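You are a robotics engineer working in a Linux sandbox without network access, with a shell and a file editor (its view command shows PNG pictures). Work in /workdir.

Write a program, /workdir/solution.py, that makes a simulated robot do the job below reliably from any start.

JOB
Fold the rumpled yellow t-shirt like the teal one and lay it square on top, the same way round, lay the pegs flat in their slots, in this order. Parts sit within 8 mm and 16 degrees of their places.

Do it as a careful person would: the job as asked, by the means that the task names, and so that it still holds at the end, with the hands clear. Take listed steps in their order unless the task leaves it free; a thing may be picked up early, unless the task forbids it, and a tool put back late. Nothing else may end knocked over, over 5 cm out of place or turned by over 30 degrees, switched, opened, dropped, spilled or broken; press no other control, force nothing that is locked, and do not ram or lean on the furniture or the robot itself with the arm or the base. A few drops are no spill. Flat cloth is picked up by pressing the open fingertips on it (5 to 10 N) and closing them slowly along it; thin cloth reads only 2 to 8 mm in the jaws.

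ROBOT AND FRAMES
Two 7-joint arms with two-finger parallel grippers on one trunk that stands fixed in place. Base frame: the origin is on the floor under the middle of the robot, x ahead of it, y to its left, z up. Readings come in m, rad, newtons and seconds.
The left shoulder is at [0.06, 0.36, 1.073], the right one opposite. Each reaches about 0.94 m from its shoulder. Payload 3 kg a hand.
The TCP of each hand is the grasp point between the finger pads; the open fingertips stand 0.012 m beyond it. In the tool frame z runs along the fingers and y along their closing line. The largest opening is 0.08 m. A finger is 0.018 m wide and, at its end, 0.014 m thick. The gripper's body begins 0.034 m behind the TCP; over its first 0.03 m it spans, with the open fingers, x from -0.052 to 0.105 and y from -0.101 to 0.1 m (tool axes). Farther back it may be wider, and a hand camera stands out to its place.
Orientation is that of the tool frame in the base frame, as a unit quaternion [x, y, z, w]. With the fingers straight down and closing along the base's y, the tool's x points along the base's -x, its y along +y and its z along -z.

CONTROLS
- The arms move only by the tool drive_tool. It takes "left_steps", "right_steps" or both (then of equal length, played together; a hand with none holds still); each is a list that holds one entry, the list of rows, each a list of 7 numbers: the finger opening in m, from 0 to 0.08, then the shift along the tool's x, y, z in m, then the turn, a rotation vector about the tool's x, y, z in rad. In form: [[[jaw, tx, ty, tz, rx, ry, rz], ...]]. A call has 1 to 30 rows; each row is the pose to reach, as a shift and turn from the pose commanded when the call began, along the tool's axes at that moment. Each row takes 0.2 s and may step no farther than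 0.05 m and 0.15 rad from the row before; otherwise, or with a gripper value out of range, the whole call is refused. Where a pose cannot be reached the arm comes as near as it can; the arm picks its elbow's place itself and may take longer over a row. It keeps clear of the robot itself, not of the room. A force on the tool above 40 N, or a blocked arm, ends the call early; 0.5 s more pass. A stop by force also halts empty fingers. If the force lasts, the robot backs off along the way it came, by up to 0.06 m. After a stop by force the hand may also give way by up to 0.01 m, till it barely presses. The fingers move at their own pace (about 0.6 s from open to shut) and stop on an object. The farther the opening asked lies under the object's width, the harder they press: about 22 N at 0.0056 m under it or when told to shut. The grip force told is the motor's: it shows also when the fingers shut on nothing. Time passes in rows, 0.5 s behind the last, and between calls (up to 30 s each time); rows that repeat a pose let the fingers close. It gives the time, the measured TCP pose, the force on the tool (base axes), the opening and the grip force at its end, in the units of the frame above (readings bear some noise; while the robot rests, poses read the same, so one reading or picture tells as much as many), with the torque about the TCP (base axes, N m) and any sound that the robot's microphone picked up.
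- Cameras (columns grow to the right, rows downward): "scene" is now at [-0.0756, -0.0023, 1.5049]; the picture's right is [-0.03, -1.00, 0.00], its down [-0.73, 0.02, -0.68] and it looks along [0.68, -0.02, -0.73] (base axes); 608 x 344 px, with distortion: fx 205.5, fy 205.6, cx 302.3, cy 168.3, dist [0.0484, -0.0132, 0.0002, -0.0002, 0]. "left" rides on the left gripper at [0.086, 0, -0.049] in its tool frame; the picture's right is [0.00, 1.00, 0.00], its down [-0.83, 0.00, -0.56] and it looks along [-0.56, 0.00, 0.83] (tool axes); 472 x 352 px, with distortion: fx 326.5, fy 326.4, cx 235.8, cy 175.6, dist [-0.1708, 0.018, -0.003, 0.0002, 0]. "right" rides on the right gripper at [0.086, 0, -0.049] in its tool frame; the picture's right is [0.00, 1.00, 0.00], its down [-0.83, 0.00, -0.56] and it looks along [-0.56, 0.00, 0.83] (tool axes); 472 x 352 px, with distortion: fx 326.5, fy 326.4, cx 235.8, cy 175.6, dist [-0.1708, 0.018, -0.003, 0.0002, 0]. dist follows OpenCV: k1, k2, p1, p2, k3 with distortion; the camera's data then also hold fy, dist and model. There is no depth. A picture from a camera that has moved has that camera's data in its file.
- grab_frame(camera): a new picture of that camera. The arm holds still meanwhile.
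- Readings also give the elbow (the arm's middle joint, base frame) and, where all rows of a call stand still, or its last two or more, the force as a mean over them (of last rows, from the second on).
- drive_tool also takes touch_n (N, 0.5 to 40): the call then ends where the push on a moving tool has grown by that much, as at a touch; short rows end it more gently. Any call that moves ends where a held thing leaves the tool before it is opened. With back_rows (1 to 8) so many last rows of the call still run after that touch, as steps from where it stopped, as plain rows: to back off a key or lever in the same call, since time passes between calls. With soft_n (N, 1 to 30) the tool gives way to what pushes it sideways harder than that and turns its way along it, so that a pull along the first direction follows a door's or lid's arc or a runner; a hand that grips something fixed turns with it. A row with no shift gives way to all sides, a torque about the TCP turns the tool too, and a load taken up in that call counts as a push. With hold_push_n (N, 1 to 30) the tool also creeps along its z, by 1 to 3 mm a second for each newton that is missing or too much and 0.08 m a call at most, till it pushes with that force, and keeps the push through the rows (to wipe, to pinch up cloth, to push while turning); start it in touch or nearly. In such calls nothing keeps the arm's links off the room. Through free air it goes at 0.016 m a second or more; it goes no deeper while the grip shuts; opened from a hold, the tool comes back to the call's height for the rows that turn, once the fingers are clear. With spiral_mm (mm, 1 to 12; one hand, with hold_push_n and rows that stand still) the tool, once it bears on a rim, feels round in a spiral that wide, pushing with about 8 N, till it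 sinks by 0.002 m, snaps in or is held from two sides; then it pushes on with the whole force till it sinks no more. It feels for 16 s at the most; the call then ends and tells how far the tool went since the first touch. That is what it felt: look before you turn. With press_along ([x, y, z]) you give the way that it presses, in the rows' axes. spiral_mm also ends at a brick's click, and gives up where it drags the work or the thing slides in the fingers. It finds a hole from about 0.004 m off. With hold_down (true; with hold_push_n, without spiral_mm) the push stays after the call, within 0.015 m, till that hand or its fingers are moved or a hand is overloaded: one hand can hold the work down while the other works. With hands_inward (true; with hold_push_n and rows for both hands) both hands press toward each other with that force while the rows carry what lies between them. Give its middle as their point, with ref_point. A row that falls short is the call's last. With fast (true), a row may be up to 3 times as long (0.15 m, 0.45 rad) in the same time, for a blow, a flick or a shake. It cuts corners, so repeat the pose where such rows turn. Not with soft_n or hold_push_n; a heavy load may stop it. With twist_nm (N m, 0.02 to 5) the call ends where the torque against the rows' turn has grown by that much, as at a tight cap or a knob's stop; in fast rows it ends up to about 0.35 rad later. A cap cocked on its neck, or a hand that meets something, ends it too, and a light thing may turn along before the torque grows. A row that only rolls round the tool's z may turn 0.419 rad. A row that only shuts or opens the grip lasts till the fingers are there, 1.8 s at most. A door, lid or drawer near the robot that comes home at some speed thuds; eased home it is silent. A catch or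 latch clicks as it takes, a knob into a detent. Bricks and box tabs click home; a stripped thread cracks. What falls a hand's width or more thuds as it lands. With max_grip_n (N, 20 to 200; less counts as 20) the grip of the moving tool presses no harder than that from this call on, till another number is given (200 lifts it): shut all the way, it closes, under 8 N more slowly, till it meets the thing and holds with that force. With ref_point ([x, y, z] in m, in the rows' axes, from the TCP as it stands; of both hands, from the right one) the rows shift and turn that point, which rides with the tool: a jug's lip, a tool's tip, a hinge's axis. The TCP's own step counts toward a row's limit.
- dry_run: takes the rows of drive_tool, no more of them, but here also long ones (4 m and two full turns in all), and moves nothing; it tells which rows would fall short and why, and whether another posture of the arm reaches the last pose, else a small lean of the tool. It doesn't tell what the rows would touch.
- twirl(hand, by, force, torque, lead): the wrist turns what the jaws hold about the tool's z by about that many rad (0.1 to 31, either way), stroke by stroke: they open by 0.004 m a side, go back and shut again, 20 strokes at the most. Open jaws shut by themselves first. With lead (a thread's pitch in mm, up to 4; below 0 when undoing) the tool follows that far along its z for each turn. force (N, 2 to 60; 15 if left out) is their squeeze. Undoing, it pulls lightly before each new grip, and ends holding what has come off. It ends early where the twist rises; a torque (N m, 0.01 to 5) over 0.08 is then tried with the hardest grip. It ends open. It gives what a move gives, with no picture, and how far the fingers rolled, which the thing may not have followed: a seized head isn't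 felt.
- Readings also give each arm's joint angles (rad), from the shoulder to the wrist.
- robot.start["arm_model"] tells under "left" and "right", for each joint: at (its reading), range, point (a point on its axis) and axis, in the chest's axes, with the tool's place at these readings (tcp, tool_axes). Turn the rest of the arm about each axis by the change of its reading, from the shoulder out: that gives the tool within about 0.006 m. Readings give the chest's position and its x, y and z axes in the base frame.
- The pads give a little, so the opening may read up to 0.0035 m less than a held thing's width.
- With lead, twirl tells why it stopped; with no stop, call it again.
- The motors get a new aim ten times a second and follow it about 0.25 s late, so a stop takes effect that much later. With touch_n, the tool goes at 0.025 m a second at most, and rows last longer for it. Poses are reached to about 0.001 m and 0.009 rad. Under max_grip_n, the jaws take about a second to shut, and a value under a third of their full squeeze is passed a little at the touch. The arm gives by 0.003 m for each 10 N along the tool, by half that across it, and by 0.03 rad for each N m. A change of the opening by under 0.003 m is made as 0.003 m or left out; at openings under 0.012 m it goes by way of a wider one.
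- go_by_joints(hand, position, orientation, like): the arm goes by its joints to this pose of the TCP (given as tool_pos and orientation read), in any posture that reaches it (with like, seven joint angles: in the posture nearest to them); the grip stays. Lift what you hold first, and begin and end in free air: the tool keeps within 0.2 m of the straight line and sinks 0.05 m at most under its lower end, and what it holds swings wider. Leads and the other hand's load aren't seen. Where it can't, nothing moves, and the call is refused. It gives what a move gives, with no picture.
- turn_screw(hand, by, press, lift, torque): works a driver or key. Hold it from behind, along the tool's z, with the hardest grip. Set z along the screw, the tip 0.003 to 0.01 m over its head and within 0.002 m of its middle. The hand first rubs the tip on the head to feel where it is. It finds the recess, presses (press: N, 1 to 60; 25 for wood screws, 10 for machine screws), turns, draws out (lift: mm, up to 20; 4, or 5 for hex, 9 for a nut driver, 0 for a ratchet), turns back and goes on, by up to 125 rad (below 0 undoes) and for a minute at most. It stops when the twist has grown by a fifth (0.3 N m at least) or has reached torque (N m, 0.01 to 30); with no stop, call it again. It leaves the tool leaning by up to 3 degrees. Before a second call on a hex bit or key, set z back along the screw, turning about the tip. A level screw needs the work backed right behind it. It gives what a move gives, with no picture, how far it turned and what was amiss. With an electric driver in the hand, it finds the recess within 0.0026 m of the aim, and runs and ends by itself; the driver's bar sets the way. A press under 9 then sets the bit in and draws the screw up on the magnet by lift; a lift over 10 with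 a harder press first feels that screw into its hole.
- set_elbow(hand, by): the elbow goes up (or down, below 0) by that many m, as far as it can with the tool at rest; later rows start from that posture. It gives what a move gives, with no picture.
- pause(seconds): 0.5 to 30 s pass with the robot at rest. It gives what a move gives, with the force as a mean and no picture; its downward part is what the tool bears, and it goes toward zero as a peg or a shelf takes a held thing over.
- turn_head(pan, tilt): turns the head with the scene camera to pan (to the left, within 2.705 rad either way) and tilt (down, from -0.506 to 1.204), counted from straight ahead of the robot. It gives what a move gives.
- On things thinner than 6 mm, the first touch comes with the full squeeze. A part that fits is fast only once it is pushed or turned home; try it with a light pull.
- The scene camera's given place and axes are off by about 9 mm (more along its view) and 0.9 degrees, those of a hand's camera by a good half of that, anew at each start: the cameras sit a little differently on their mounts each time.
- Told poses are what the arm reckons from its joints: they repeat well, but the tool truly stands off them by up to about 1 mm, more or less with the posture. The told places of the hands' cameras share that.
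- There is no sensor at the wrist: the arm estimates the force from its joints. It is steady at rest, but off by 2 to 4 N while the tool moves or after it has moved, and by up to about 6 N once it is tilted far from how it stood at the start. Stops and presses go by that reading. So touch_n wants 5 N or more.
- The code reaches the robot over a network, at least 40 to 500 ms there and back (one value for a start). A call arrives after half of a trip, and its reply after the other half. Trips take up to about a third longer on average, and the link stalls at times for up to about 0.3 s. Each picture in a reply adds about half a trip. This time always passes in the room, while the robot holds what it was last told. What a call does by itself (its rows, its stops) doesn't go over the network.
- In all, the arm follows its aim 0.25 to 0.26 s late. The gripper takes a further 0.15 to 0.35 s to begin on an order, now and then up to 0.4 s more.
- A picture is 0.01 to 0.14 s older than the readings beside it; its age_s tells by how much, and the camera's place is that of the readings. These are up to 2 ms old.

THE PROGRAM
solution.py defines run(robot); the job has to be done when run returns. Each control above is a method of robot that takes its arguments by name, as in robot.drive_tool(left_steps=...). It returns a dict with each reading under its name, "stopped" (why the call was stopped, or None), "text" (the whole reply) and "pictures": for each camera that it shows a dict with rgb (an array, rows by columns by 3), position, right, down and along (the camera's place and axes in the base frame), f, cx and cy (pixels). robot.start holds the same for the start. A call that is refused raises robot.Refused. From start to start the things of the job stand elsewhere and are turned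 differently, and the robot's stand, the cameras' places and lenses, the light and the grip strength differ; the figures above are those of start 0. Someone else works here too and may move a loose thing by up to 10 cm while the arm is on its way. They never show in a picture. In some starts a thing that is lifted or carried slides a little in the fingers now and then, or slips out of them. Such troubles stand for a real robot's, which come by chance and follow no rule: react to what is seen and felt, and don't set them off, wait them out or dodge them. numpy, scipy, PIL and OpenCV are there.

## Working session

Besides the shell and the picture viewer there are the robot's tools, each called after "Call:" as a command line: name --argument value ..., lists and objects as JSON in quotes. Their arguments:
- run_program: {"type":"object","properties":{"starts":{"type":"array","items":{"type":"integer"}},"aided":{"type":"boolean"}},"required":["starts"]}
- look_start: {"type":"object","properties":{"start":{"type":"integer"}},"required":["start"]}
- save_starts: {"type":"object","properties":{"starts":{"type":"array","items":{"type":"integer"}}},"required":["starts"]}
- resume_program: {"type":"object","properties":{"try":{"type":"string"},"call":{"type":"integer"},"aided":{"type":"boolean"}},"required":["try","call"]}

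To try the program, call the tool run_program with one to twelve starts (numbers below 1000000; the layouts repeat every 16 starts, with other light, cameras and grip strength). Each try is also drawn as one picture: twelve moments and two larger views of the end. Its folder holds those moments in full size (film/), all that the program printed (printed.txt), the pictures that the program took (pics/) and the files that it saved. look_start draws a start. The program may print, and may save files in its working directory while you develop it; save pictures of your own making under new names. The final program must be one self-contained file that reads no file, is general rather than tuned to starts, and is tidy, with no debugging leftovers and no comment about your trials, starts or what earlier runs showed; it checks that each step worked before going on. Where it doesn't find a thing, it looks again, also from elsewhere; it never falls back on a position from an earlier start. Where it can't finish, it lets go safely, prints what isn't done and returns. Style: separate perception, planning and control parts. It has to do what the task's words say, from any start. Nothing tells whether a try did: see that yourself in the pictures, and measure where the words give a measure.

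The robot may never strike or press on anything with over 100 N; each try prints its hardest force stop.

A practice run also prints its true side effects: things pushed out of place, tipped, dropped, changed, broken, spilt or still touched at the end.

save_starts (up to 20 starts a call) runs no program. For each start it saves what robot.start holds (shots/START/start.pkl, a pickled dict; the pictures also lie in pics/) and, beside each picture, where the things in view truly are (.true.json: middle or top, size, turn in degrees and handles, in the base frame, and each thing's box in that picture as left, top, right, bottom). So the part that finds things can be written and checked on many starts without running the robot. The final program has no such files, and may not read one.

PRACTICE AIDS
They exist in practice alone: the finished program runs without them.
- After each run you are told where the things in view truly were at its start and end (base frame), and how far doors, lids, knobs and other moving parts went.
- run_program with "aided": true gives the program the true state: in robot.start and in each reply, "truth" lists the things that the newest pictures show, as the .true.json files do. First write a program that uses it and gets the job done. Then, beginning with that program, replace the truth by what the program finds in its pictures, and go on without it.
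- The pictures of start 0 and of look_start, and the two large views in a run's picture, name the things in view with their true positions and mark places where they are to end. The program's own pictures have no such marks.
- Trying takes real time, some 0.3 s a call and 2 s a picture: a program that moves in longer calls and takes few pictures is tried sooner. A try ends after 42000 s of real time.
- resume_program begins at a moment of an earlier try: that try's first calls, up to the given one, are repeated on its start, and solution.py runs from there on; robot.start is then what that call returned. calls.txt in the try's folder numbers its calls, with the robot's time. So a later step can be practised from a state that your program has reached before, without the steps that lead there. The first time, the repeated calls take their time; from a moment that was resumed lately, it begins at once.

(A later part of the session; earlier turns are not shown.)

```bash
cd /workdir; cat src/1_head.py src/3_planning.py
```

```text
"""Fold the yellow t-shirt onto the teal one, then lay the pegs in their slots.

The shirt is spread by its sleeves, folded in half, taken up along the line of
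one side fold and laid on the pile so that both sides fold under. That needs
both hands, so the pile's board is slid within their reach and back again.

Lengths are in metres and angles in degrees, in the base frame.
"""
from collections import namedtuple
from contextlib import suppress
from itertools import product

import cv2
import numpy as np
from scipy.integrate import cumulative_trapezoid
from scipy.ndimage import binary_fill_holes, map_coordinates
from scipy.optimize import least_squares
from scipy.spatial.transform import Rotation

# The robot.
HANDS = ("left", "right")
SHOULDER = {"left": np.array([0.06, 0.36, 1.073]), "right": np.array([0.06, -0.36, 1.073])}
WRIST_BACK, WRIST_ASIDE, ARM_REACH = 0.207, 0.088, 0.70
CAMERA_PLACE, CAMERA_AXIS = np.array([0.086, 0.0, -0.049]), np.array([-0.56, 0.0, 0.83])
TIP_LENGTH, FINGER_WIDTH, FINGER_THICKNESS, WIDE = 0.012, 0.018, 0.014, 0.08
EMPTY, BOTH_HALVES = 0.0008, 0.0045

# The table, and the heights and sizes (length, width) of the things on it.
TABLE_Z, TABLE_EDGE_X = 0.74, 0.55
CLOTH_Z, BOARD_Z, PILE_Z = 0.745, 0.746, 0.788
MAT_Z, SLOT_Z, HOLDER_Z = 0.746, 0.754, 0.761
SHIRT_SIZE, COLLAR_WIDTH = (0.425, 0.32), 0.11
BOARD_SIZE = (0.28, 0.23)
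HOLDER_SIZE, SLOT_SIZE = (0.094, 0.176), (0.077, 0.0235)
SLOTS, SLOT_PITCH = 5, 0.034
PEG_LENGTH, PEG_WIDTH, PEG_HEIGHT = 0.074, 0.02, 0.016


class Trouble(Exception):
    """A step did not work."""


def unit(angle):
    return np.array([np.cos(np.radians(angle)), np.sin(np.radians(angle))])


def heading(vector):
    return np.degrees(np.arctan2(vector[1], vector[0]))


def wrap(angle, period=360):
    return (angle + period / 2) % period - period / 2


def distance(a, b):
    return np.linalg.norm(np.asarray(a) - b, axis=-1)


class Spot(namedtuple("Spot", "xy yaw")):
    """A place on the table with a direction ahead."""

    def axes(self):
        return np.array([unit(self.yaw), unit(self.yaw + 90)])

    def at(self, ahead, left=0.0):
        return self.xy + np.array([ahead, left]) @ self.axes()

    def local(self, xy):
        return (xy - self.xy) @ self.axes().T
# ------------------------------------------------------------------ planning

SIDES = {"left": 1, "right": -1}

# Spreading: how far inside its tip each sleeve is pinched, and how far to the left of that.
SLEEVE_BITE = {"left": (0.016, 0.0), "right": (0.017, 0.005)}
# Halving: the pinches' distance from the hem and from each other, and the x at which the shirt is laid.
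FOLD_LINE, FOLD_SPAN, HALF_X = 0.207, 0.28, 0.668
# Holding the halved shirt: the pinches' distance from the neck's line, the difference in that
# between them, the first one's distance from the fold, and their distance from each other.
HOLD_LINE, HOLD_SKEW, HOLD_MARGIN, HOLD_SPAN = 0.094, 0.010, 0.018, 0.146
# Piling: the hands' leans, and how far the left one, which is rolled, goes lower and aside.
LEFT_LEAN, RIGHT_LEAN, LEFT_DROP, LEFT_SLACK = 12, 4, 0.012, 0.008
# Piling: the allowance for the cloth's drift, and how far left of the pile's middle the hands let go.
PILE_AHEAD, PILE_LEFT, PILE_TURN, PILE_END = 0.005, -0.012, -2, 0.080
# The board: where both hands reach it, how much of a sideways move is steered, and the lever that turns it.
WORK_SPOT, STEERED_SHARE, TURNING_LEVER = Spot(np.array([0.695, -0.215]), -6.0), 0.5, 0.015
# The pegs: the fingertips' height over their floor, and the lengths of a nudge.
PEG_GRIP, NUDGES = 0.008, (0.025, 0.04)
# The pegs: the opening round one on the mat and on the holder, and the least opening with one in the jaws.
PEG_OPENING, SLOT_OPENING, PEG_HELD = 0.032, 0.025, 0.008


class Pose(namedtuple("Pose", "place axes")):
    """A hand's grasp point and its axes."""

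    def shifted(self, x, y, z):
        return Pose(self.place + [x, y, z], self.axes)

    def raised(self, height):
        return self.shifted(0, 0, height)

    def withdrawn(self, length):
        return Pose(self.place - length * self.axes[:, 2], self.axes)

    def leant(self, towards, angle, pivot):
        """Turned about a level axis through the pivot, so that the fingers point more towards a yaw."""
        turn = Rotation.from_rotvec(np.append(unit(towards - 90), 0) * angle, degrees=True).as_matrix()
        return Pose(pivot + turn @ (self.place - pivot), turn @ self.axes)


def pose_at(xy, z, yaw=0.0, lean=0.0, roll=0.0):
    """A hand that points down, with its camera on the side away from yaw.

    Its fingers lean ahead, towards yaw, and roll to the right of that.
    """
    turn = Rotation.from_euler("ZXY", [yaw, -roll, 180 - lean], degrees=True)
    return Pose(np.array([*xy, z]), turn.as_matrix())


def tips_at(xy, z, yaw, lean):
    """A hand whose fingertips come down to the height z."""
    lower_edge = FINGER_WIDTH / 2 * abs(np.sin(np.radians(lean)))
    return pose_at(xy, z + lower_edge, yaw, lean).withdrawn(TIP_LENGTH)


def aimed_at(xy, z, yaw, lean, away):
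    """A hand whose camera looks at a point from this far away."""
    target = pose_at(xy, z, yaw, lean)
    return Pose(target.place - target.axes @ (CAMERA_AXIS * away + CAMERA_PLACE), target.axes)


def stretch(hand, pose):
    """How far the arm must reach from its shoulder to its wrist."""
    wrist = pose.withdrawn(WRIST_BACK).place - SHOULDER[hand]
    along = wrist @ pose.axes[:, 2]
    return np.hypot(along, np.sqrt(max(wrist @ wrist - along ** 2, 0)) - WRIST_ASIDE)


def within_reach(hand, pose):
    """The pose, leant away from the shoulder as little as the arm's length allows."""
    outwards = heading(pose.place - SHOULDER[hand])
    leans = np.arange(0, 46, 2)
    options = [pose.leant(outwards, lean, pose.place) for lean in leans]
    return options[np.argmin(np.maximum([stretch(hand, option) for option in options], ARM_REACH) + 0.0004 * leans)]


def both_hands(line, z, span, left, right, drop=0.0):
    """Both hands on a line that points from the right hand to the left one.

    left and right give each hand's yaw from that line, its lean and its roll;
    the left hand is lower by drop.
    """
    return {hand: within_reach(hand, pose_at(line.at(SIDES[hand] * span / 2), z - lower, line.yaw + yaw, *tilt))
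            for hand, (yaw, *tilt), lower in (("left", left, drop), ("right", right, 0))}


def splayed(poses):
    """The same grasp points with each wrist leant towards its own side, away from the other arm."""
    return {hand: pose.leant(-90 * SIDES[hand], 6, pose.place) for hand, pose in poses.items()}


def rows_between(start, goal, step, turn=0.13):
    """The number of rows that a move needs."""
    angle = Rotation.from_matrix(start.axes.T @ goal.axes).magnitude()
    return int(max(distance(start.place, goal.place) / step, angle / turn, 0.01) - 0.001) + 1


def between(start, goal, share):
    turn = Rotation.from_matrix(start.axes.T @ goal.axes).as_rotvec() * share
    return Pose(start.place + (goal.place - start.place) * share,
                start.axes @ Rotation.from_rotvec(turn).as_matrix())


def in_small_steps(start, path, step):
    """A path of poses for one or both hands, filled in so that each step fits in one row."""
    rows = []
    for goal in path:
        count = max(rows_between(start[hand], goal[hand], step) for hand in goal)
        rows += [{hand: between(start[hand], goal[hand], k / count) for hand in goal}
                 for k in range(1, count + 1)]
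        start = goal
    return rows


REST = {"left": pose_at((0.68, 0.27), 1.02, 0, -15), "right": pose_at((0.62, -0.45), 1.08, 0, -15)}
MAT_VIEWS = [REST["left"], pose_at((0.66, 0.20), 1.10, 0, -10), pose_at((0.70, 0.32), 1.10, 0, -10)]
HEAP_VIEWS = [pose_at((0.63, -0.04), 1.04, -15, -10), pose_at((0.60, 0.02), 1.12, -20, -10)]
OPEN_VIEWS = [pose_at((0.54, -0.02), 1.12, 0, -10), pose_at((0.58, -0.05), 1.14, 0, -12)]
HALF_VIEWS = [pose_at((0.60, 0.05), 1.08, 0, -15), pose_at((0.62, 0.01), 1.04, 0, -18)]
PILE_VIEWS = [pose_at((0.56, -0.12), 1.10, -8, -12), pose_at((0.56, -0.08), 1.14, -15, -8)]


def board_views(board):
    y = max(board.xy[1], -0.45)
    return [pose_at((0.62, y), 1.08, 0, -15), pose_at((0.64, y + 0.05), 1.14, 0, -15),
            pose_at((0.66, y - 0.05), 1.12, 0, -12)]


def calibration_views(mat_xy):
    return [aimed_at(mat_xy, MAT_Z, 0, -15, 0.36), aimed_at(mat_xy, MAT_Z, -45, 10, 0.15),
            aimed_at(mat_xy, MAT_Z, 45, 10, 0.15), aimed_at(mat_xy - [0, 0.12], MAT_Z, 45, 10, 0.36)]


def sleeve_grips(sleeves):
    grips = {}
    for hand, tip in sleeves.items():
        xy = tip.at(*SLEEVE_BITE[hand])
        grips[hand] = within_reach(hand, tips_at(xy, TABLE_Z, heading(xy - SHOULDER[hand][:2]), 18))
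    return grips


def spreading_path(grips):
    """Lift the shirt clear by its sleeves, open it and draw it face up over the table's edge."""
    path = [{hand: grip.shifted(-0.04, 0.03 * SIDES[hand], 0.095) for hand, grip in grips.items()}]
    for x, z, span, toe, lean in [(0.58, 1.15, 0.36, 25, 15), (0.48, 1.12, 0.43, 25, 10),
                                  (0.50, 0.98, 0.43, 25, 10), (0.66, 0.86, 0.43, 15, 10),
                                  (0.876, 0.80, 0.42, 5, 25)]:
        line = Spot(np.array([x, -0.06]), 90)
        path.append(both_hands(line, z, span, (-90 - toe, lean), (-60 + toe, lean)))
    return path


def halving_grips(hem, nearer=0.0):
    """A pinch near each side of the shirt, half way up."""
    return both_hands(Spot(hem.at(FOLD_LINE - nearer), hem.yaw + 90), TABLE_Z + 0.015, FOLD_SPAN, (0, 0), (0, 0))


def halving_paths(hem):
    """Lift the shirt so that it hangs in half and give it a quarter turn; then lay it front up."""
    def stage(xy, z, yaw, left, right):
        return both_hands(Spot(np.array(xy), yaw), z, FOLD_SPAN - 0.003, (0, *left), (0, *right))

    lift = [stage(hem.at(FOLD_LINE - 0.02), 0.90, hem.yaw + 90, (0, 0), (0, 0)),
            stage((0.70, -0.05), 1.08, 90, (0, 0), (0, 0)),
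            stage((0.675, -0.05), 1.08, 45, (0, 0), (10, 0)),
            stage((HALF_X, -0.07), 1.04, 0, (10, 19), (18, 2))]
    lay = [stage((HALF_X, -0.075), 0.96, 0, (10, 22), (16, 10)),
           stage((HALF_X, 0.04), 0.84, 0, (10, 17), (15, 22)),
           stage((HALF_X, 0.15), 0.775, 0, (10, 10), (15, 25))]
    return lift, lay


def holding_grips(fold, lift=0.0):
    """Two pinches through both halves, along the line of the far side fold."""
    line = Spot(fold.edge.at(HOLD_MARGIN + HOLD_SPAN / 2, HOLD_LINE),
                fold.edge.yaw + 180 - np.degrees(HOLD_SKEW / HOLD_SPAN))
    return both_hands(line, TABLE_Z + 0.019 + lift, HOLD_SPAN, (180, 8), (0, 8))


def piling_paths(fold, pile):
    """Carry the hanging shirt over the pile; then lower it, first to the right and back again.

    Going right lays the free side face down along the pile's left edge, and
    coming back turns the front over it, while the held side folds under.
    """
    def stage(xy, z, yaw, roll, drop=0.0):
        return both_hands(Spot(np.array(xy), yaw), z, HOLD_SPAN, (180, LEFT_LEAN, roll), (0, RIGHT_LEAN), drop)

    def over(left, height, roll, turn=0, flat=0.0):
        ahead, hanging_skew = HOLD_MARGIN + HOLD_SPAN / 2 - fold.length / 2, HOLD_SKEW * (1 - flat)
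        turn += np.degrees((LEFT_SLACK * roll / 50 + HOLD_SKEW * flat) / HOLD_SPAN)
        return stage(pile.at(ahead, left + LEFT_SLACK / 2), PILE_Z + height - hanging_skew / 2,
                     pile.yaw + 180 - turn, roll, LEFT_DROP - hanging_skew)

    pile = Spot(pile.at(PILE_AHEAD, PILE_LEFT), pile.yaw + PILE_TURN)
    carry = [holding_grips(fold._replace(edge=Spot(fold.edge.at(0, -0.03), fold.edge.yaw)), 0.16),
             stage((0.72, 0.05), 1.13, 100, 0), stage((0.71, -0.01), 1.17, 135, 25),
             over(0.15, 0.372, 50, 25)]
    out = [over(0.0875, 0.287, 55, 8), over(0.0275, 0.227, 50), over(-0.1325, 0.177, 45),
           over(-0.0925, 0.182, 45)]
    back = [over(-0.0325, 0.162, 45, flat=0.2), over(0.0275, 0.117, 45, flat=0.5),
            over(PILE_END - 0.011, 0.067, 40, flat=0.9), over(PILE_END, 0.036, 40, flat=1)]
    return carry, out, back


def board_course(start, goal, side):
    """The spots that the board passes when pushed to its left (side 1) or right, and where to push it.

    It slides sideways only while it turns, so half of that way is steered like a cart's.
    """
    share, shift = np.linspace(0, 1, 21), goal.xy - start.xy
    turn, length = wrap(goal.yaw - start.yaw, 180), np.linalg.norm(shift)
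    drift = np.clip(wrap(heading(shift) - 90 * side - start.yaw - turn / 2), -40, 40)
    yaws = start.yaw + turn * share + STEERED_SHARE * drift * np.pi / 2 * np.sin(np.pi * share)
    way = length * cumulative_trapezoid(unit(yaws + 90 * side).T, share, axis=0, initial=0)
    way += np.outer(share, shift - way[-1])
    lever = np.tan(np.radians(drift)) * (1 - STEERED_SHARE) * BOARD_SIZE[1] / 2
    lever += TURNING_LEVER * np.radians(turn) / length
    return [Spot(start.xy + xy, yaw) for xy, yaw in zip(way, yaws)], np.clip(-lever, -0.06, 0.06)


def next_board_spot(board, goal, side):
    """Where the next push should leave the board: half way, at the goal, or back for a new run."""
    ahead, left = goal.local(board.xy)
    if abs(ahead) > 0.02 + abs(left) / 2:
        return Spot(goal.at(ahead / 2, -0.13 * side), goal.yaw)
    return board_course(board, goal, side)[0][10] if abs(left) > 0.2 else goal


def pushing_paths(start, goal):
    """How the open right hand comes to the board's long edge, and how it pushes it to the goal."""
    def behind(spot, gap=0.0):
        edge = Spot(spot.xy, spot.yaw + 90 * side)
        return tips_at(edge.at(-BOARD_SIZE[1] / 2 - lead - gap, offset), TABLE_Z + 0.001, edge.yaw - 180 * side, lean)

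    side, lean, lead = (1, -8, FINGER_WIDTH / 2) if start.local(goal.xy)[1] > 0 else (-1, -28, 0.002)
    course, offset = board_course(start, goal, side)
    while offset * side < 0.085 and max(stretch("right", behind(spot)) for spot in course) > ARM_REACH + 0.008:
        offset += 0.002 * side
    come = [within_reach("right", behind(course[0], gap).raised(height))
            for gap, height in ((-0.06, 0.16), (0.027 - lead, 0.075), (0.027 - lead, 0.015))]
    return come, [behind(course[0], 0.025 - lead)] + [behind(spot) for spot in course]


def leaving_path(pose):
    """How the right hand draws back from the board's edge and rises above the pile."""
    clear = pose.withdrawn(0.06)
    return [within_reach("right", clear), within_reach("right", clear.raised(0.09))]


def peg_lean(holder):
    """The least lean of the left hand at which it reaches all slots."""
    for lean in (10, 13, 16, 19):
        if all(stretch("left", peg_pose(slot, SLOT_Z, lean)) < ARM_REACH + 0.005 for slot in slot_spots(holder)):
            return lean
    raise Trouble("the peg holder is out of reach")


def peg_pose(spot, floor, lean):
    """The left hand round a peg that lies on this floor."""
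    return tips_at(spot.xy, floor + PEG_GRIP, spot.yaw, lean)


def seating_path(slot, held, lean):
    """Dip the peg's near end into the slot, draw it against the near wall and level it.

    held is where the peg's middle lies, ahead and left of the fingertips.
    """
    def stage(ahead, height, tilt):
        middle = Spot(slot.at(ahead), slot.yaw)
        pose = peg_pose(Spot(middle.at(*-held), slot.yaw), SLOT_Z + height, lean)
        return pose.leant(slot.yaw, tilt, np.append(middle.at(-PEG_LENGTH / 2), SLOT_Z + height))

    return [stage(0.005, 0.01, 8), stage(0.005, 0.002, 8), stage(-0.0011, 0.002, 8), stage(-0.001, 0.0016, 0)]


def things_around(peg, survey):
    """The spots and sizes of the holder and of the other loose pegs."""
    pegs = [(other.spot, np.array([PEG_LENGTH, PEG_WIDTH])) for other in survey.loose if other is not peg]
    return [(survey.holder, np.array(HOLDER_SIZE))] + pegs


def clearance(xy, things):
    return min(np.max(np.abs(spot.local(xy)) - size / 2) for spot, size in things)


def spare_spot(peg, survey):
    """The place on the mat where this peg has the most room on both sides."""
    things = things_around(peg, survey)
    spots = [Spot(survey.holder.at(ahead, left), survey.holder.yaw)
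             for ahead in (-0.12, -0.22) for left in (0, 0.02, -0.02, 0.04, -0.04, 0.06, -0.06)]
    return max(spots, key=lambda spot: min(clearance(spot.at(*corner), things)
                                           for corner in product((-0.025, 0.025), (-0.03, 0, 0.03))))


def free_grasp(peg, survey):
    """How far from a peg's middle both fingers come down clear of other things, or None."""
    if peg.floor == SLOT_Z:
        return 0.0
    ahead, left = np.concatenate([peg.spot.local(spot.xy + rim(size)[0] @ spot.axes())
                                  for spot, size in things_around(peg, survey)]).T
    beside = ahead[np.abs(left) < PEG_OPENING / 2 + FINGER_THICKNESS + 0.001]
    return next((offset for offset in (0.0, 0.008, -0.008, 0.015, -0.015, 0.021, -0.021, 0.027, -0.027)
                 if np.all(np.abs(beside - offset) > FINGER_WIDTH / 2 + 0.003)), None)


def nudging_path(survey):
    """Where the shut fingers start and end a push that parts crowded pegs.

    A peg that lies across others on the holder is swept off them to the right.
    On the mat, a peg is pushed out lengthwise: the one that gains the most room unhindered.
    """
    def ends(peg, way, side, length):
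        return [peg.spot.at(way * (gone - (PEG_LENGTH + FINGER_WIDTH) / 2), side) for gone in (-0.008, length)]

    def merit(push):
        peg, way, _, length = push
        things, front = things_around(peg, survey), peg.spot.at(way * (PEG_LENGTH / 2 + length))
        rooms = [clearance(xy, things) - FINGER_THICKNESS for xy in ends(*push)]
        hindrance = min(0, *rooms, clearance(front, things), front[0] - TABLE_EDGE_X)
        return 4 * hindrance + sum(clearance(peg.spot.at(way * (length + t)), things) for t in (0, 0.02))

    peg, lean = survey.loose[0], peg_lean(survey.holder)
    if peg.floor == SLOT_Z:
        middle, floor = Spot(peg.spot.xy, survey.holder.yaw), SLOT_Z + PEG_HEIGHT + 0.003 - PEG_GRIP
        return [peg_pose(Spot(middle.at(0, left), middle.yaw), floor, lean) for left in (0.05, -0.005)]
    push = max(product(survey.loose, (1, -1), (0, 0.009, -0.009), NUDGES), key=merit)
    return [peg_pose(Spot(xy, push[0].spot.yaw), push[0].floor, lean) for xy in ends(*push)]
```

```bash
cd /workdir; cat src/4_control.py src/5_job.py
```

```text
# ------------------------------------------------------------------- control

class Arms:
    """Drives the hands and their cameras; raises Trouble where a move does not arrive."""

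    def __init__(self, robot):
        self.robot, self.readings = robot, dict(robot.start)
        self.jaws = dict.fromkeys(HANDS, WIDE)
        self.mounts = dict.fromkeys(HANDS, np.zeros(6))

    def pose(self, hand):
        turn = Rotation.from_quat(self.readings[hand + "_orientation"])
        return Pose(np.array(self.readings[hand + "_tool_pos"]), turn.as_matrix())

    def opening(self, hand):
        return self.readings[hand + "_opening"]

    def play(self, rows, shares=None, **options):
        """One call; each row has a pose for each hand, and shares scale the openings row by row."""
        steps = {}
        for hand in rows[0]:
            now = self.pose(hand)
            steps[hand + "_steps"] = [[
                [self.jaws[hand] * share, *(now.axes.T @ (row[hand].place - now.place)),
                 *Rotation.from_matrix(now.axes.T @ row[hand].axes).as_rotvec()]
                for row, share in zip(rows, shares or [1] * len(rows))]]
        self.readings.update(self.robot.drive_tool(**steps, **options))

    def follow(self, path, step=0.045, **options):
        """Go through a list of poses by hand; where the arms meet, go on with the wrists farther apart."""
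        splays = 0
        while path:
            rows = in_small_steps({hand: self.pose(hand) for hand in path[0]}, path, step)
            rows, path = rows[:23], rows[23:]
            self.play(rows, **options)
            gaps = [max(distance(self.pose(hand).place, goal.place) for hand, goal in row.items()) for row in rows]
            if self.readings["stopped"] or gaps[-1] > 0.02:
                if "other arm" not in self.readings["text"] or len(rows[0]) == 1 or splays == 2:
                    raise Trouble(f"a move did not arrive ({self.readings['stopped'] or 'out of reach'})")
                here = {hand: self.pose(hand) for hand in HANDS}
                path, splays = [splayed(row) for row in [here] + rows[np.argmin(gaps):] + path], splays + 1

    def move(self, hand, *poses, **options):
        self.follow([{hand: pose} for pose in poses], **options)

    def feel(self, hand, *poses):
        """Go through the poses slowly; tells whether the hand came there without meeting anything."""
        self.play(in_small_steps({hand: self.pose(hand)}, [{hand: pose} for pose in poses], 0.005), touch_n=7)
        return distance(self.pose(hand).place, poses[-1].place) < 0.0025

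    def grip(self, **openings):
        self.jaws.update(openings)
        self.play([{hand: self.pose(hand) for hand in openings}])

    def pinch(self, grips, opening, push, least=EMPTY):
        """Press the open fingertips on the cloth and close them along it; returns the hands that missed."""
        self.jaws.update(dict.fromkeys(grips, opening))
        for heights in ([0.06], [0.012, 0.003]):
            self.follow([{hand: grip.raised(height) for hand, grip in grips.items()} for height in heights])
        self.play([{hand: self.pose(hand) for hand in grips}] * 3, [1, 0.5, 0], hold_push_n=push)
        self.jaws.update(dict.fromkeys(grips, 0.0))
        return [hand for hand in grips if self.opening(hand) < least]

    def carry(self, path, step=0.045):
        """Follow a path with cloth in both hands."""
        self.follow(path, step)
        if min(map(self.opening, HANDS)) < EMPTY:
            raise Trouble("the shirt slipped out of a hand")

    def picture(self, hand, pose=None):
        self.move(hand, *[pose or self.pose(hand)] * 3)
        return self.robot.grab_frame(camera=hand)["pictures"][hand]

    def look(self, hand, pose=None):
        return View(self.picture(hand, pose), self.mounts[hand])

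    def search(self, hand, poses, what, find, *hints):
        """Look from one pose after the other until find gives something."""
        for pose in poses:
            found = find(self.look(hand, within_reach(hand, pose)), *hints)
            if found is not None:
                return found
        raise Trouble(f"cannot see {what}")

    def rest(self, hand):
        """Bring an empty hand back from anywhere, with the arm in the posture it began in."""
        goal = REST[hand]
        self.readings.update(self.robot.go_by_joints(
            hand=hand, position=goal.place.tolist(), like=self.robot.start[hand + "_joint angles"],
            orientation=Rotation.from_matrix(goal.axes).as_quat().tolist()))

    def let_go(self):
        """Lower whatever the hands hold over the table, open them and clear them away."""
        held = {hand: self.pose(hand) for hand in HANDS if self.jaws[hand] == 0}
        if held:
            inward = max(0, TABLE_EDGE_X + 0.1 - np.mean([pose.place[0] for pose in held.values()]))
            down = max(0, min(pose.place[2] for pose in held.values()) - PILE_Z - 0.05)
            with suppress(Trouble):
                self.follow([{hand: within_reach(hand, pose.shifted(inward, 0, z)) for hand, pose in held.items()}
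                             for z in (0, -down)], 0.03)
            self.grip(**dict.fromkeys(held, 0.03))
        poses = {hand: self.pose(hand) for hand in HANDS}
        with suppress(Trouble):
            self.follow([{hand: pose.raised(max(0, 0.96 - pose.place[2])) for hand, pose in poses.items()}])
        self.grip(left=WIDE, right=WIDE)
        for hand in sorted(HANDS, key=lambda hand: poses[hand].place[0]):
            with suppress(self.robot.Refused):
                self.rest(hand)
# ----------------------------------------------------------------------- job

def calibrate(arms):
    """Find how the left camera really sits on its hand."""
    arms.follow([REST])
    holder = arms.search("left", MAT_VIEWS, "the peg holder", find_holder)
    for back in (0.15, 0.12):
        mat_xy = holder.at(-back)
        mount = find_mount([arms.picture("left", pose) for pose in calibration_views(mat_xy)], mat_xy)
        if mount is not None:
            arms.mounts["left"] = mount
            return


def take_cloth(arms, tries, what):
    """Pinch with both hands; one that misses goes on to the next try of grips, opening and push."""
    missed = HANDS
    for grips, opening, push in tries:
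        missed = arms.pinch({hand: grips[hand] for hand in missed}, opening, push)
        if not missed:
            return
    raise Trouble(f"cannot pinch {what}")


def spread_shirt(arms):
    """Lay the shirt out face up, by its sleeves; returns its hem."""
    sleeves = arms.search("left", HEAP_VIEWS, "the sleeves", find_sleeves)
    grips = sleeve_grips(sleeves)
    arms.jaws.update(left=0.035, right=0.035)
    arms.follow([{hand: grip.shifted(-0.05, 0.02 * SIDES[hand], 0.16) for hand, grip in grips.items()}])
    if not all(corner_is_there(arms.look(hand), sleeves[hand]) for hand in HANDS):
        raise Trouble("the sleeves are not where they were")
    take_cloth(arms, [(grips, 0.035, 7), (grips, 0.04, 10)], "the sleeves")
    arms.carry(spreading_path(grips))
    arms.grip(left=0.04, right=0.04)
    arms.jaws["left"] = WIDE
    arms.follow([{hand: arms.pose(hand).shifted(-0.04, 0, 0.12) for hand in HANDS},
                 {"left": OPEN_VIEWS[0], "right": pose_at((0.60, -0.38), 1.0)}])
    return arms.search("left", OPEN_VIEWS, "the shirt lying open", find_hem)


def halve_shirt(arms, hem):
    """Fold the open shirt in half, with its collar to the right."""
    take_cloth(arms, [(halving_grips(hem), 0.04, 8), (halving_grips(hem, 0.004), 0.045, 10),
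                      (halving_grips(hem, 0.012), 0.055, 10)], "the shirt's sides")
    lift, lay = halving_paths(hem)
    arms.carry(lift)
    arms.carry(lay, 0.03)
    arms.grip(left=0.03, right=0.03)
    arms.follow([{hand: arms.pose(hand).shifted(0, 0.015, 0.08) for hand in HANDS}])
    arms.jaws.update(left=WIDE, right=WIDE)
    arms.move("right", Pose(np.array([0.50, 0.0, 0.88]), arms.pose("right").axes),
              pose_at((0.55, -0.2), 1.0, 0, -15), REST["right"])
    return arms.search("left", HALF_VIEWS, "the shirt folded in half", find_half_fold)


def fold_in_half(arms):
    for attempt in range(3):
        try:
            hem = find_hem(arms.look("left", OPEN_VIEWS[0])) if attempt else None
            return halve_shirt(arms, hem or spread_shirt(arms))
        except Trouble:
            if attempt == 2:
                raise
            arms.let_go()


def look_for_board(arms, guess):
    return arms.search("right", board_views(guess), "the pile", find_board, guess)


def push_board(arms, board, target):
    """One push; it ends early where the board resists."""
    come, push = pushing_paths(board, target)
    try:
        arms.move("right", *come)
        with suppress(Trouble):
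            arms.move("right", *push, step=0.016, touch_n=20)
        arms.move("right", *leaving_path(arms.pose("right")))
    except Trouble:
        arms.let_go()


def slide_board(arms, board, goal):
    """Push the board by its edge, with the pile on it, looking after each push."""
    side = np.sign(goal.xy[1] - board.xy[1])
    for _ in range(6):
        if distance(board.xy, goal.xy) < 0.025 and abs(wrap(board.yaw - goal.yaw)) < 14:
            return
        target = next_board_spot(board, goal, side)
        push_board(arms, board, target)
        board = look_for_board(arms, target)
    raise Trouble("the pile's board does not come to its place")


def take_by_hold_line(arms):
    """Pinch the halved shirt through both halves; returns it as it lay."""
    for opening, push in ((0.07, 7), (0.075, 10), (0.08, 10)):
        fold = arms.search("left", HALF_VIEWS, "the shirt folded in half", find_half_fold)
        arms.move("left", pose_at((0.70, 0.16), 0.95, -20))
        arms.follow([{"left": pose_at((0.74, 0.16), 0.92, -50), "right": pose_at((0.70, -0.12), 0.95, 45)}])
        if not arms.pinch(holding_grips(fold), opening, push, BOTH_HALVES):
            return fold
        arms.grip(left=opening, right=opening)
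        arms.follow([holding_grips(fold, 0.1)])
        arms.move("right", pose_at((0.70, -0.2), 0.98, 45), REST["right"])
    raise Trouble("cannot pinch both halves of the shirt")


def lay_on_pile(arms):
    """Fold the sides of the halved shirt under while laying it on the teal one."""
    arms.move("right", pose_at((0.60, -0.48), 1.0))
    teal = arms.search("left", PILE_VIEWS, "the teal shirt", find_teal, WORK_SPOT.xy)
    fold = take_by_hold_line(arms)
    carry, out, back = piling_paths(fold, teal.spot)
    arms.carry(carry)
    arms.carry(out, 0.035)
    arms.carry(back, 0.03)
    arms.grip(left=0.025, right=0.025)
    arms.follow([{"left": arms.pose("left").withdrawn(0.06), "right": arms.pose("right").shifted(0, 0.01, 0.06)}])
    arms.jaws.update(left=WIDE, right=WIDE)
    arms.move("left", pose_at((0.54, 0.10), 1.0))
    arms.move("right", pose_at((0.70, -0.25), 1.0, 100), pose_at((0.60, -0.48), 1.0, 45))
    if not lies_square(arms.search("left", PILE_VIEWS, "the folded shirt", find_folded_yellow, teal.spot.xy), teal):
        raise Trouble("the folded shirt does not lie square on the teal one")


def fold_shirt(arms):
    fold_in_half(arms)
    home = look_for_board(arms, Spot(np.array([0.75, -0.47]), 0.0))
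    try:
        slide_board(arms, home, WORK_SPOT)
        lay_on_pile(arms)
    except Trouble:
        arms.let_go()
        raise
    finally:
        arms.move("left", REST["left"])
        slide_board(arms, look_for_board(arms, WORK_SPOT), home)
        arms.move("right", REST["right"])


def take_peg(arms, peg, survey, lean):
    """Pick up a peg, aiming anew from just above it."""
    arms.jaws["left"] = 0.06
    view = arms.look("left", peg_pose(peg.spot, peg.floor, lean).raised(0.06))
    spot = next((other.spot for other in find_pegs(view, peg.spot.xy, 0.09, survey.holder)
                 if distance(other.spot.xy, peg.spot.xy) < 0.01), None)
    if spot is None:
        raise Trouble("a peg is not where it was")
    grasp = peg_pose(Spot(spot.at(free_grasp(peg, survey)), spot.yaw), peg.floor, lean)
    arms.jaws["left"] = SLOT_OPENING if peg.floor == SLOT_Z else PEG_OPENING
    arms.move("left", grasp.raised(0.06), grasp.raised(0.04), grasp.raised(0.022))
    if not arms.feel("left", grasp):
        raise Trouble("the fingers met something beside a peg")
    arms.grip(left=0.0)
    if not PEG_HELD < arms.opening("left") < 0.023:
        raise Trouble("a peg was missed")
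    arms.move("left", grasp.raised(0.035))
    if arms.opening("left") < PEG_HELD:
        raise Trouble("a peg slipped")


def seat_peg(arms, holder, number, lean):
    """Lay the held peg in a slot and let go; where it does not go in, it stays held and False is returned."""
    slot = slot_spots(holder)[number]
    above = peg_pose(slot, HOLDER_Z + 0.005, lean)
    arms.move("left", peg_pose(Spot(slot.at(-0.09), slot.yaw), HOLDER_Z + 0.021, lean), above.raised(0.016))
    if not arms.feel("left", above):
        return False
    view = arms.look("left")
    tips = Spot(arms.pose("left").withdrawn(-TIP_LENGTH).place[:2], slot.yaw)
    peg, holder = find_held_peg(view, tips, HOLDER_Z + 0.005), find_holder(view, holder)
    if peg is None or holder is None:
        return False
    over, *dip = seating_path(slot_spots(holder)[number], tips.local(peg), lean)
    arms.move("left", over)
    if not arms.feel("left", *dip):
        return False
    arms.grip(left=SLOT_OPENING - 0.002)
    arms.move("left", dip[-1].raised(0.02))
    return True


def lies_flat(arms, holder, number):
    """Whether the peg in this slot lies on its floor, told from two sides."""
    slot = slot_spots(holder)[number]
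    seat = peg_pose(slot, SLOT_Z, peg_lean(holder))
    views = [arms.look("left", seat.shifted(0, aside, 0.06)) for aside in (0.035, -0.035)]
    return abs(spring_height(views, holder, slot)) < 0.002


def move_peg(arms, peg, survey):
    """Bring a peg to the first empty slot; one that lies askew on the holder goes on the mat first."""
    lean = peg_lean(survey.holder)
    take_peg(arms, peg, survey, lean)
    if peg.floor < SLOT_Z and survey.empty and seat_peg(arms, survey.holder, survey.empty[0], lean):
        return
    if arms.opening("left") < PEG_HELD:
        raise Trouble("a peg slipped")
    spare = peg_pose(spare_spot(peg, survey), MAT_Z + 0.001, lean)
    arms.move("left", arms.pose("left").raised(0.025), spare.raised(0.04), spare.raised(0.025))
    arms.feel("left", spare)
    arms.grip(left=PEG_OPENING)
    arms.move("left", spare.raised(0.05))


def nudge_peg(arms, survey):
    start, end = nudging_path(survey)
    arms.jaws["left"] = 0.0
    arms.move("left", start.raised(0.08), start.raised(0.022))
    if arms.feel("left", start):
        arms.move("left", end, step=0.008, touch_n=12)
    arms.move("left", arms.pose("left").raised(0.05))


def lay_pegs(arms):
    """Survey and move a peg until all lie flat; what fails twice gives way to the next thing to try."""
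    flat, failures = set(), 0
    for _ in range(5 * SLOTS):
        arms.jaws["left"] = WIDE
        survey = arms.search("left", MAT_VIEWS, "the pegs and their holder", survey_pegs)
        try:
            flat = {number for number in survey.seated if number in flat or lies_flat(arms, survey.holder, number)}
            if len(flat) == SLOTS:
                return arms.move("left", REST["left"])
            pegs = [peg for number, peg in survey.seated.items() if number not in flat]
            pegs += [peg for peg in survey.loose if free_grasp(peg, survey) is not None]
            choice = failures // 2 % (len(pegs) + bool(survey.loose))
            if choice < len(pegs):
                move_peg(arms, pegs[choice], survey)
            else:
                nudge_peg(arms, survey)
            failures = 0
        except Trouble:
            failures += 1
            arms.grip(left=min(arms.opening("left") + 0.008, WIDE))
            arms.move("left", arms.pose("left").raised(0.05))
    raise Trouble("not all pegs lie in their slots")


def run(robot):
    arms = Arms(robot)
    for name, step in (("checking the camera", calibrate), ("folding the shirt", fold_shirt),
                       ("laying the pegs in their slots", lay_pegs)):
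        try:
            step(arms)
        except (Trouble, robot.Refused) as trouble:
            print(f"Not done: {name}: {trouble}.")
            arms.let_go()
```

```bash
cd /workdir; ls runs | tail -20; cat runs/034*/printed.txt | cut -c1-220; cat runs/034*/log.txt | cut -c1-260 | head -30
```

```text
029_start88
029_start89
029_start90
029_start91
030_start100
030_start101
030_start102
030_start103
030_start92
030_start93
030_start94
030_start95
030_start96
030_start97
030_start98
030_start99
031_start96
032_start96
033_start96
034_start96
J [0.457, 0.881, 0.08, 0.998, 0.122, 0.785, 0.442] [0.182, 0.019, 0.469, 2.182, -0.511, 0.909, 0.916]
1 t63 carry>drive 14r  |l [0.806 -0.075 0.961] o0.0039 f-1 e0.27 |r [0.529 -0.074 0.985] o0.0039 f0 e-0.29
   ! ['right hand out of reach, approached as far as the arm can: row 3 (row 3: the arm would meet the other arm; short by 0.025 m and 0.105 rad)']
J [0.091, 1.203, 0.944, 0.911, -1.049, 0.937, 0.881] [0.215, 0.197, 0.469, 2.068, -0.569, 1.107, 0.974]
True
2 t67 carry>drive 14r  |l [0.807 0.152 0.775] o0.0039 f-1 e0.44 |r [0.530 0.151 0.775] o0.0039 f-0 e-0.15
J [-0.469, 1.475, 1.134, 1.257, -1.216, 0.883, 0.684] [0.649, 0.96, 0.346, 1.422, -0.819, 1.059, 1.339]
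False
3 t68 grip>drive 1r  |l [0.807 0.151 0.775] o0.0300 f1 e0.44 |r [0.530 0.150 0.775] o0.0300 f0 e-0.15
J [-0.468, 1.475, 1.134, 1.253, -1.216, 0.883, 0.684] [0.651, 0.955, 0.342, 1.429, -0.824, 1.054, 1.346]
False
4 t69 drive 2r  |l [0.807 0.166 0.855] o0.0300 f-2 e0.46 |r [0.529 0.165 0.855] o0.0300 f-0 e-0.16
   ! ['the left forearm leant on something, up to 7 N']
J [-0.546, 1.356, 1.21, 1.342, -1.161, 0.97, 0.689] [0.656, 0.846, 0.375, 1.408, -0.757, 1.169, 1.281]
False
```

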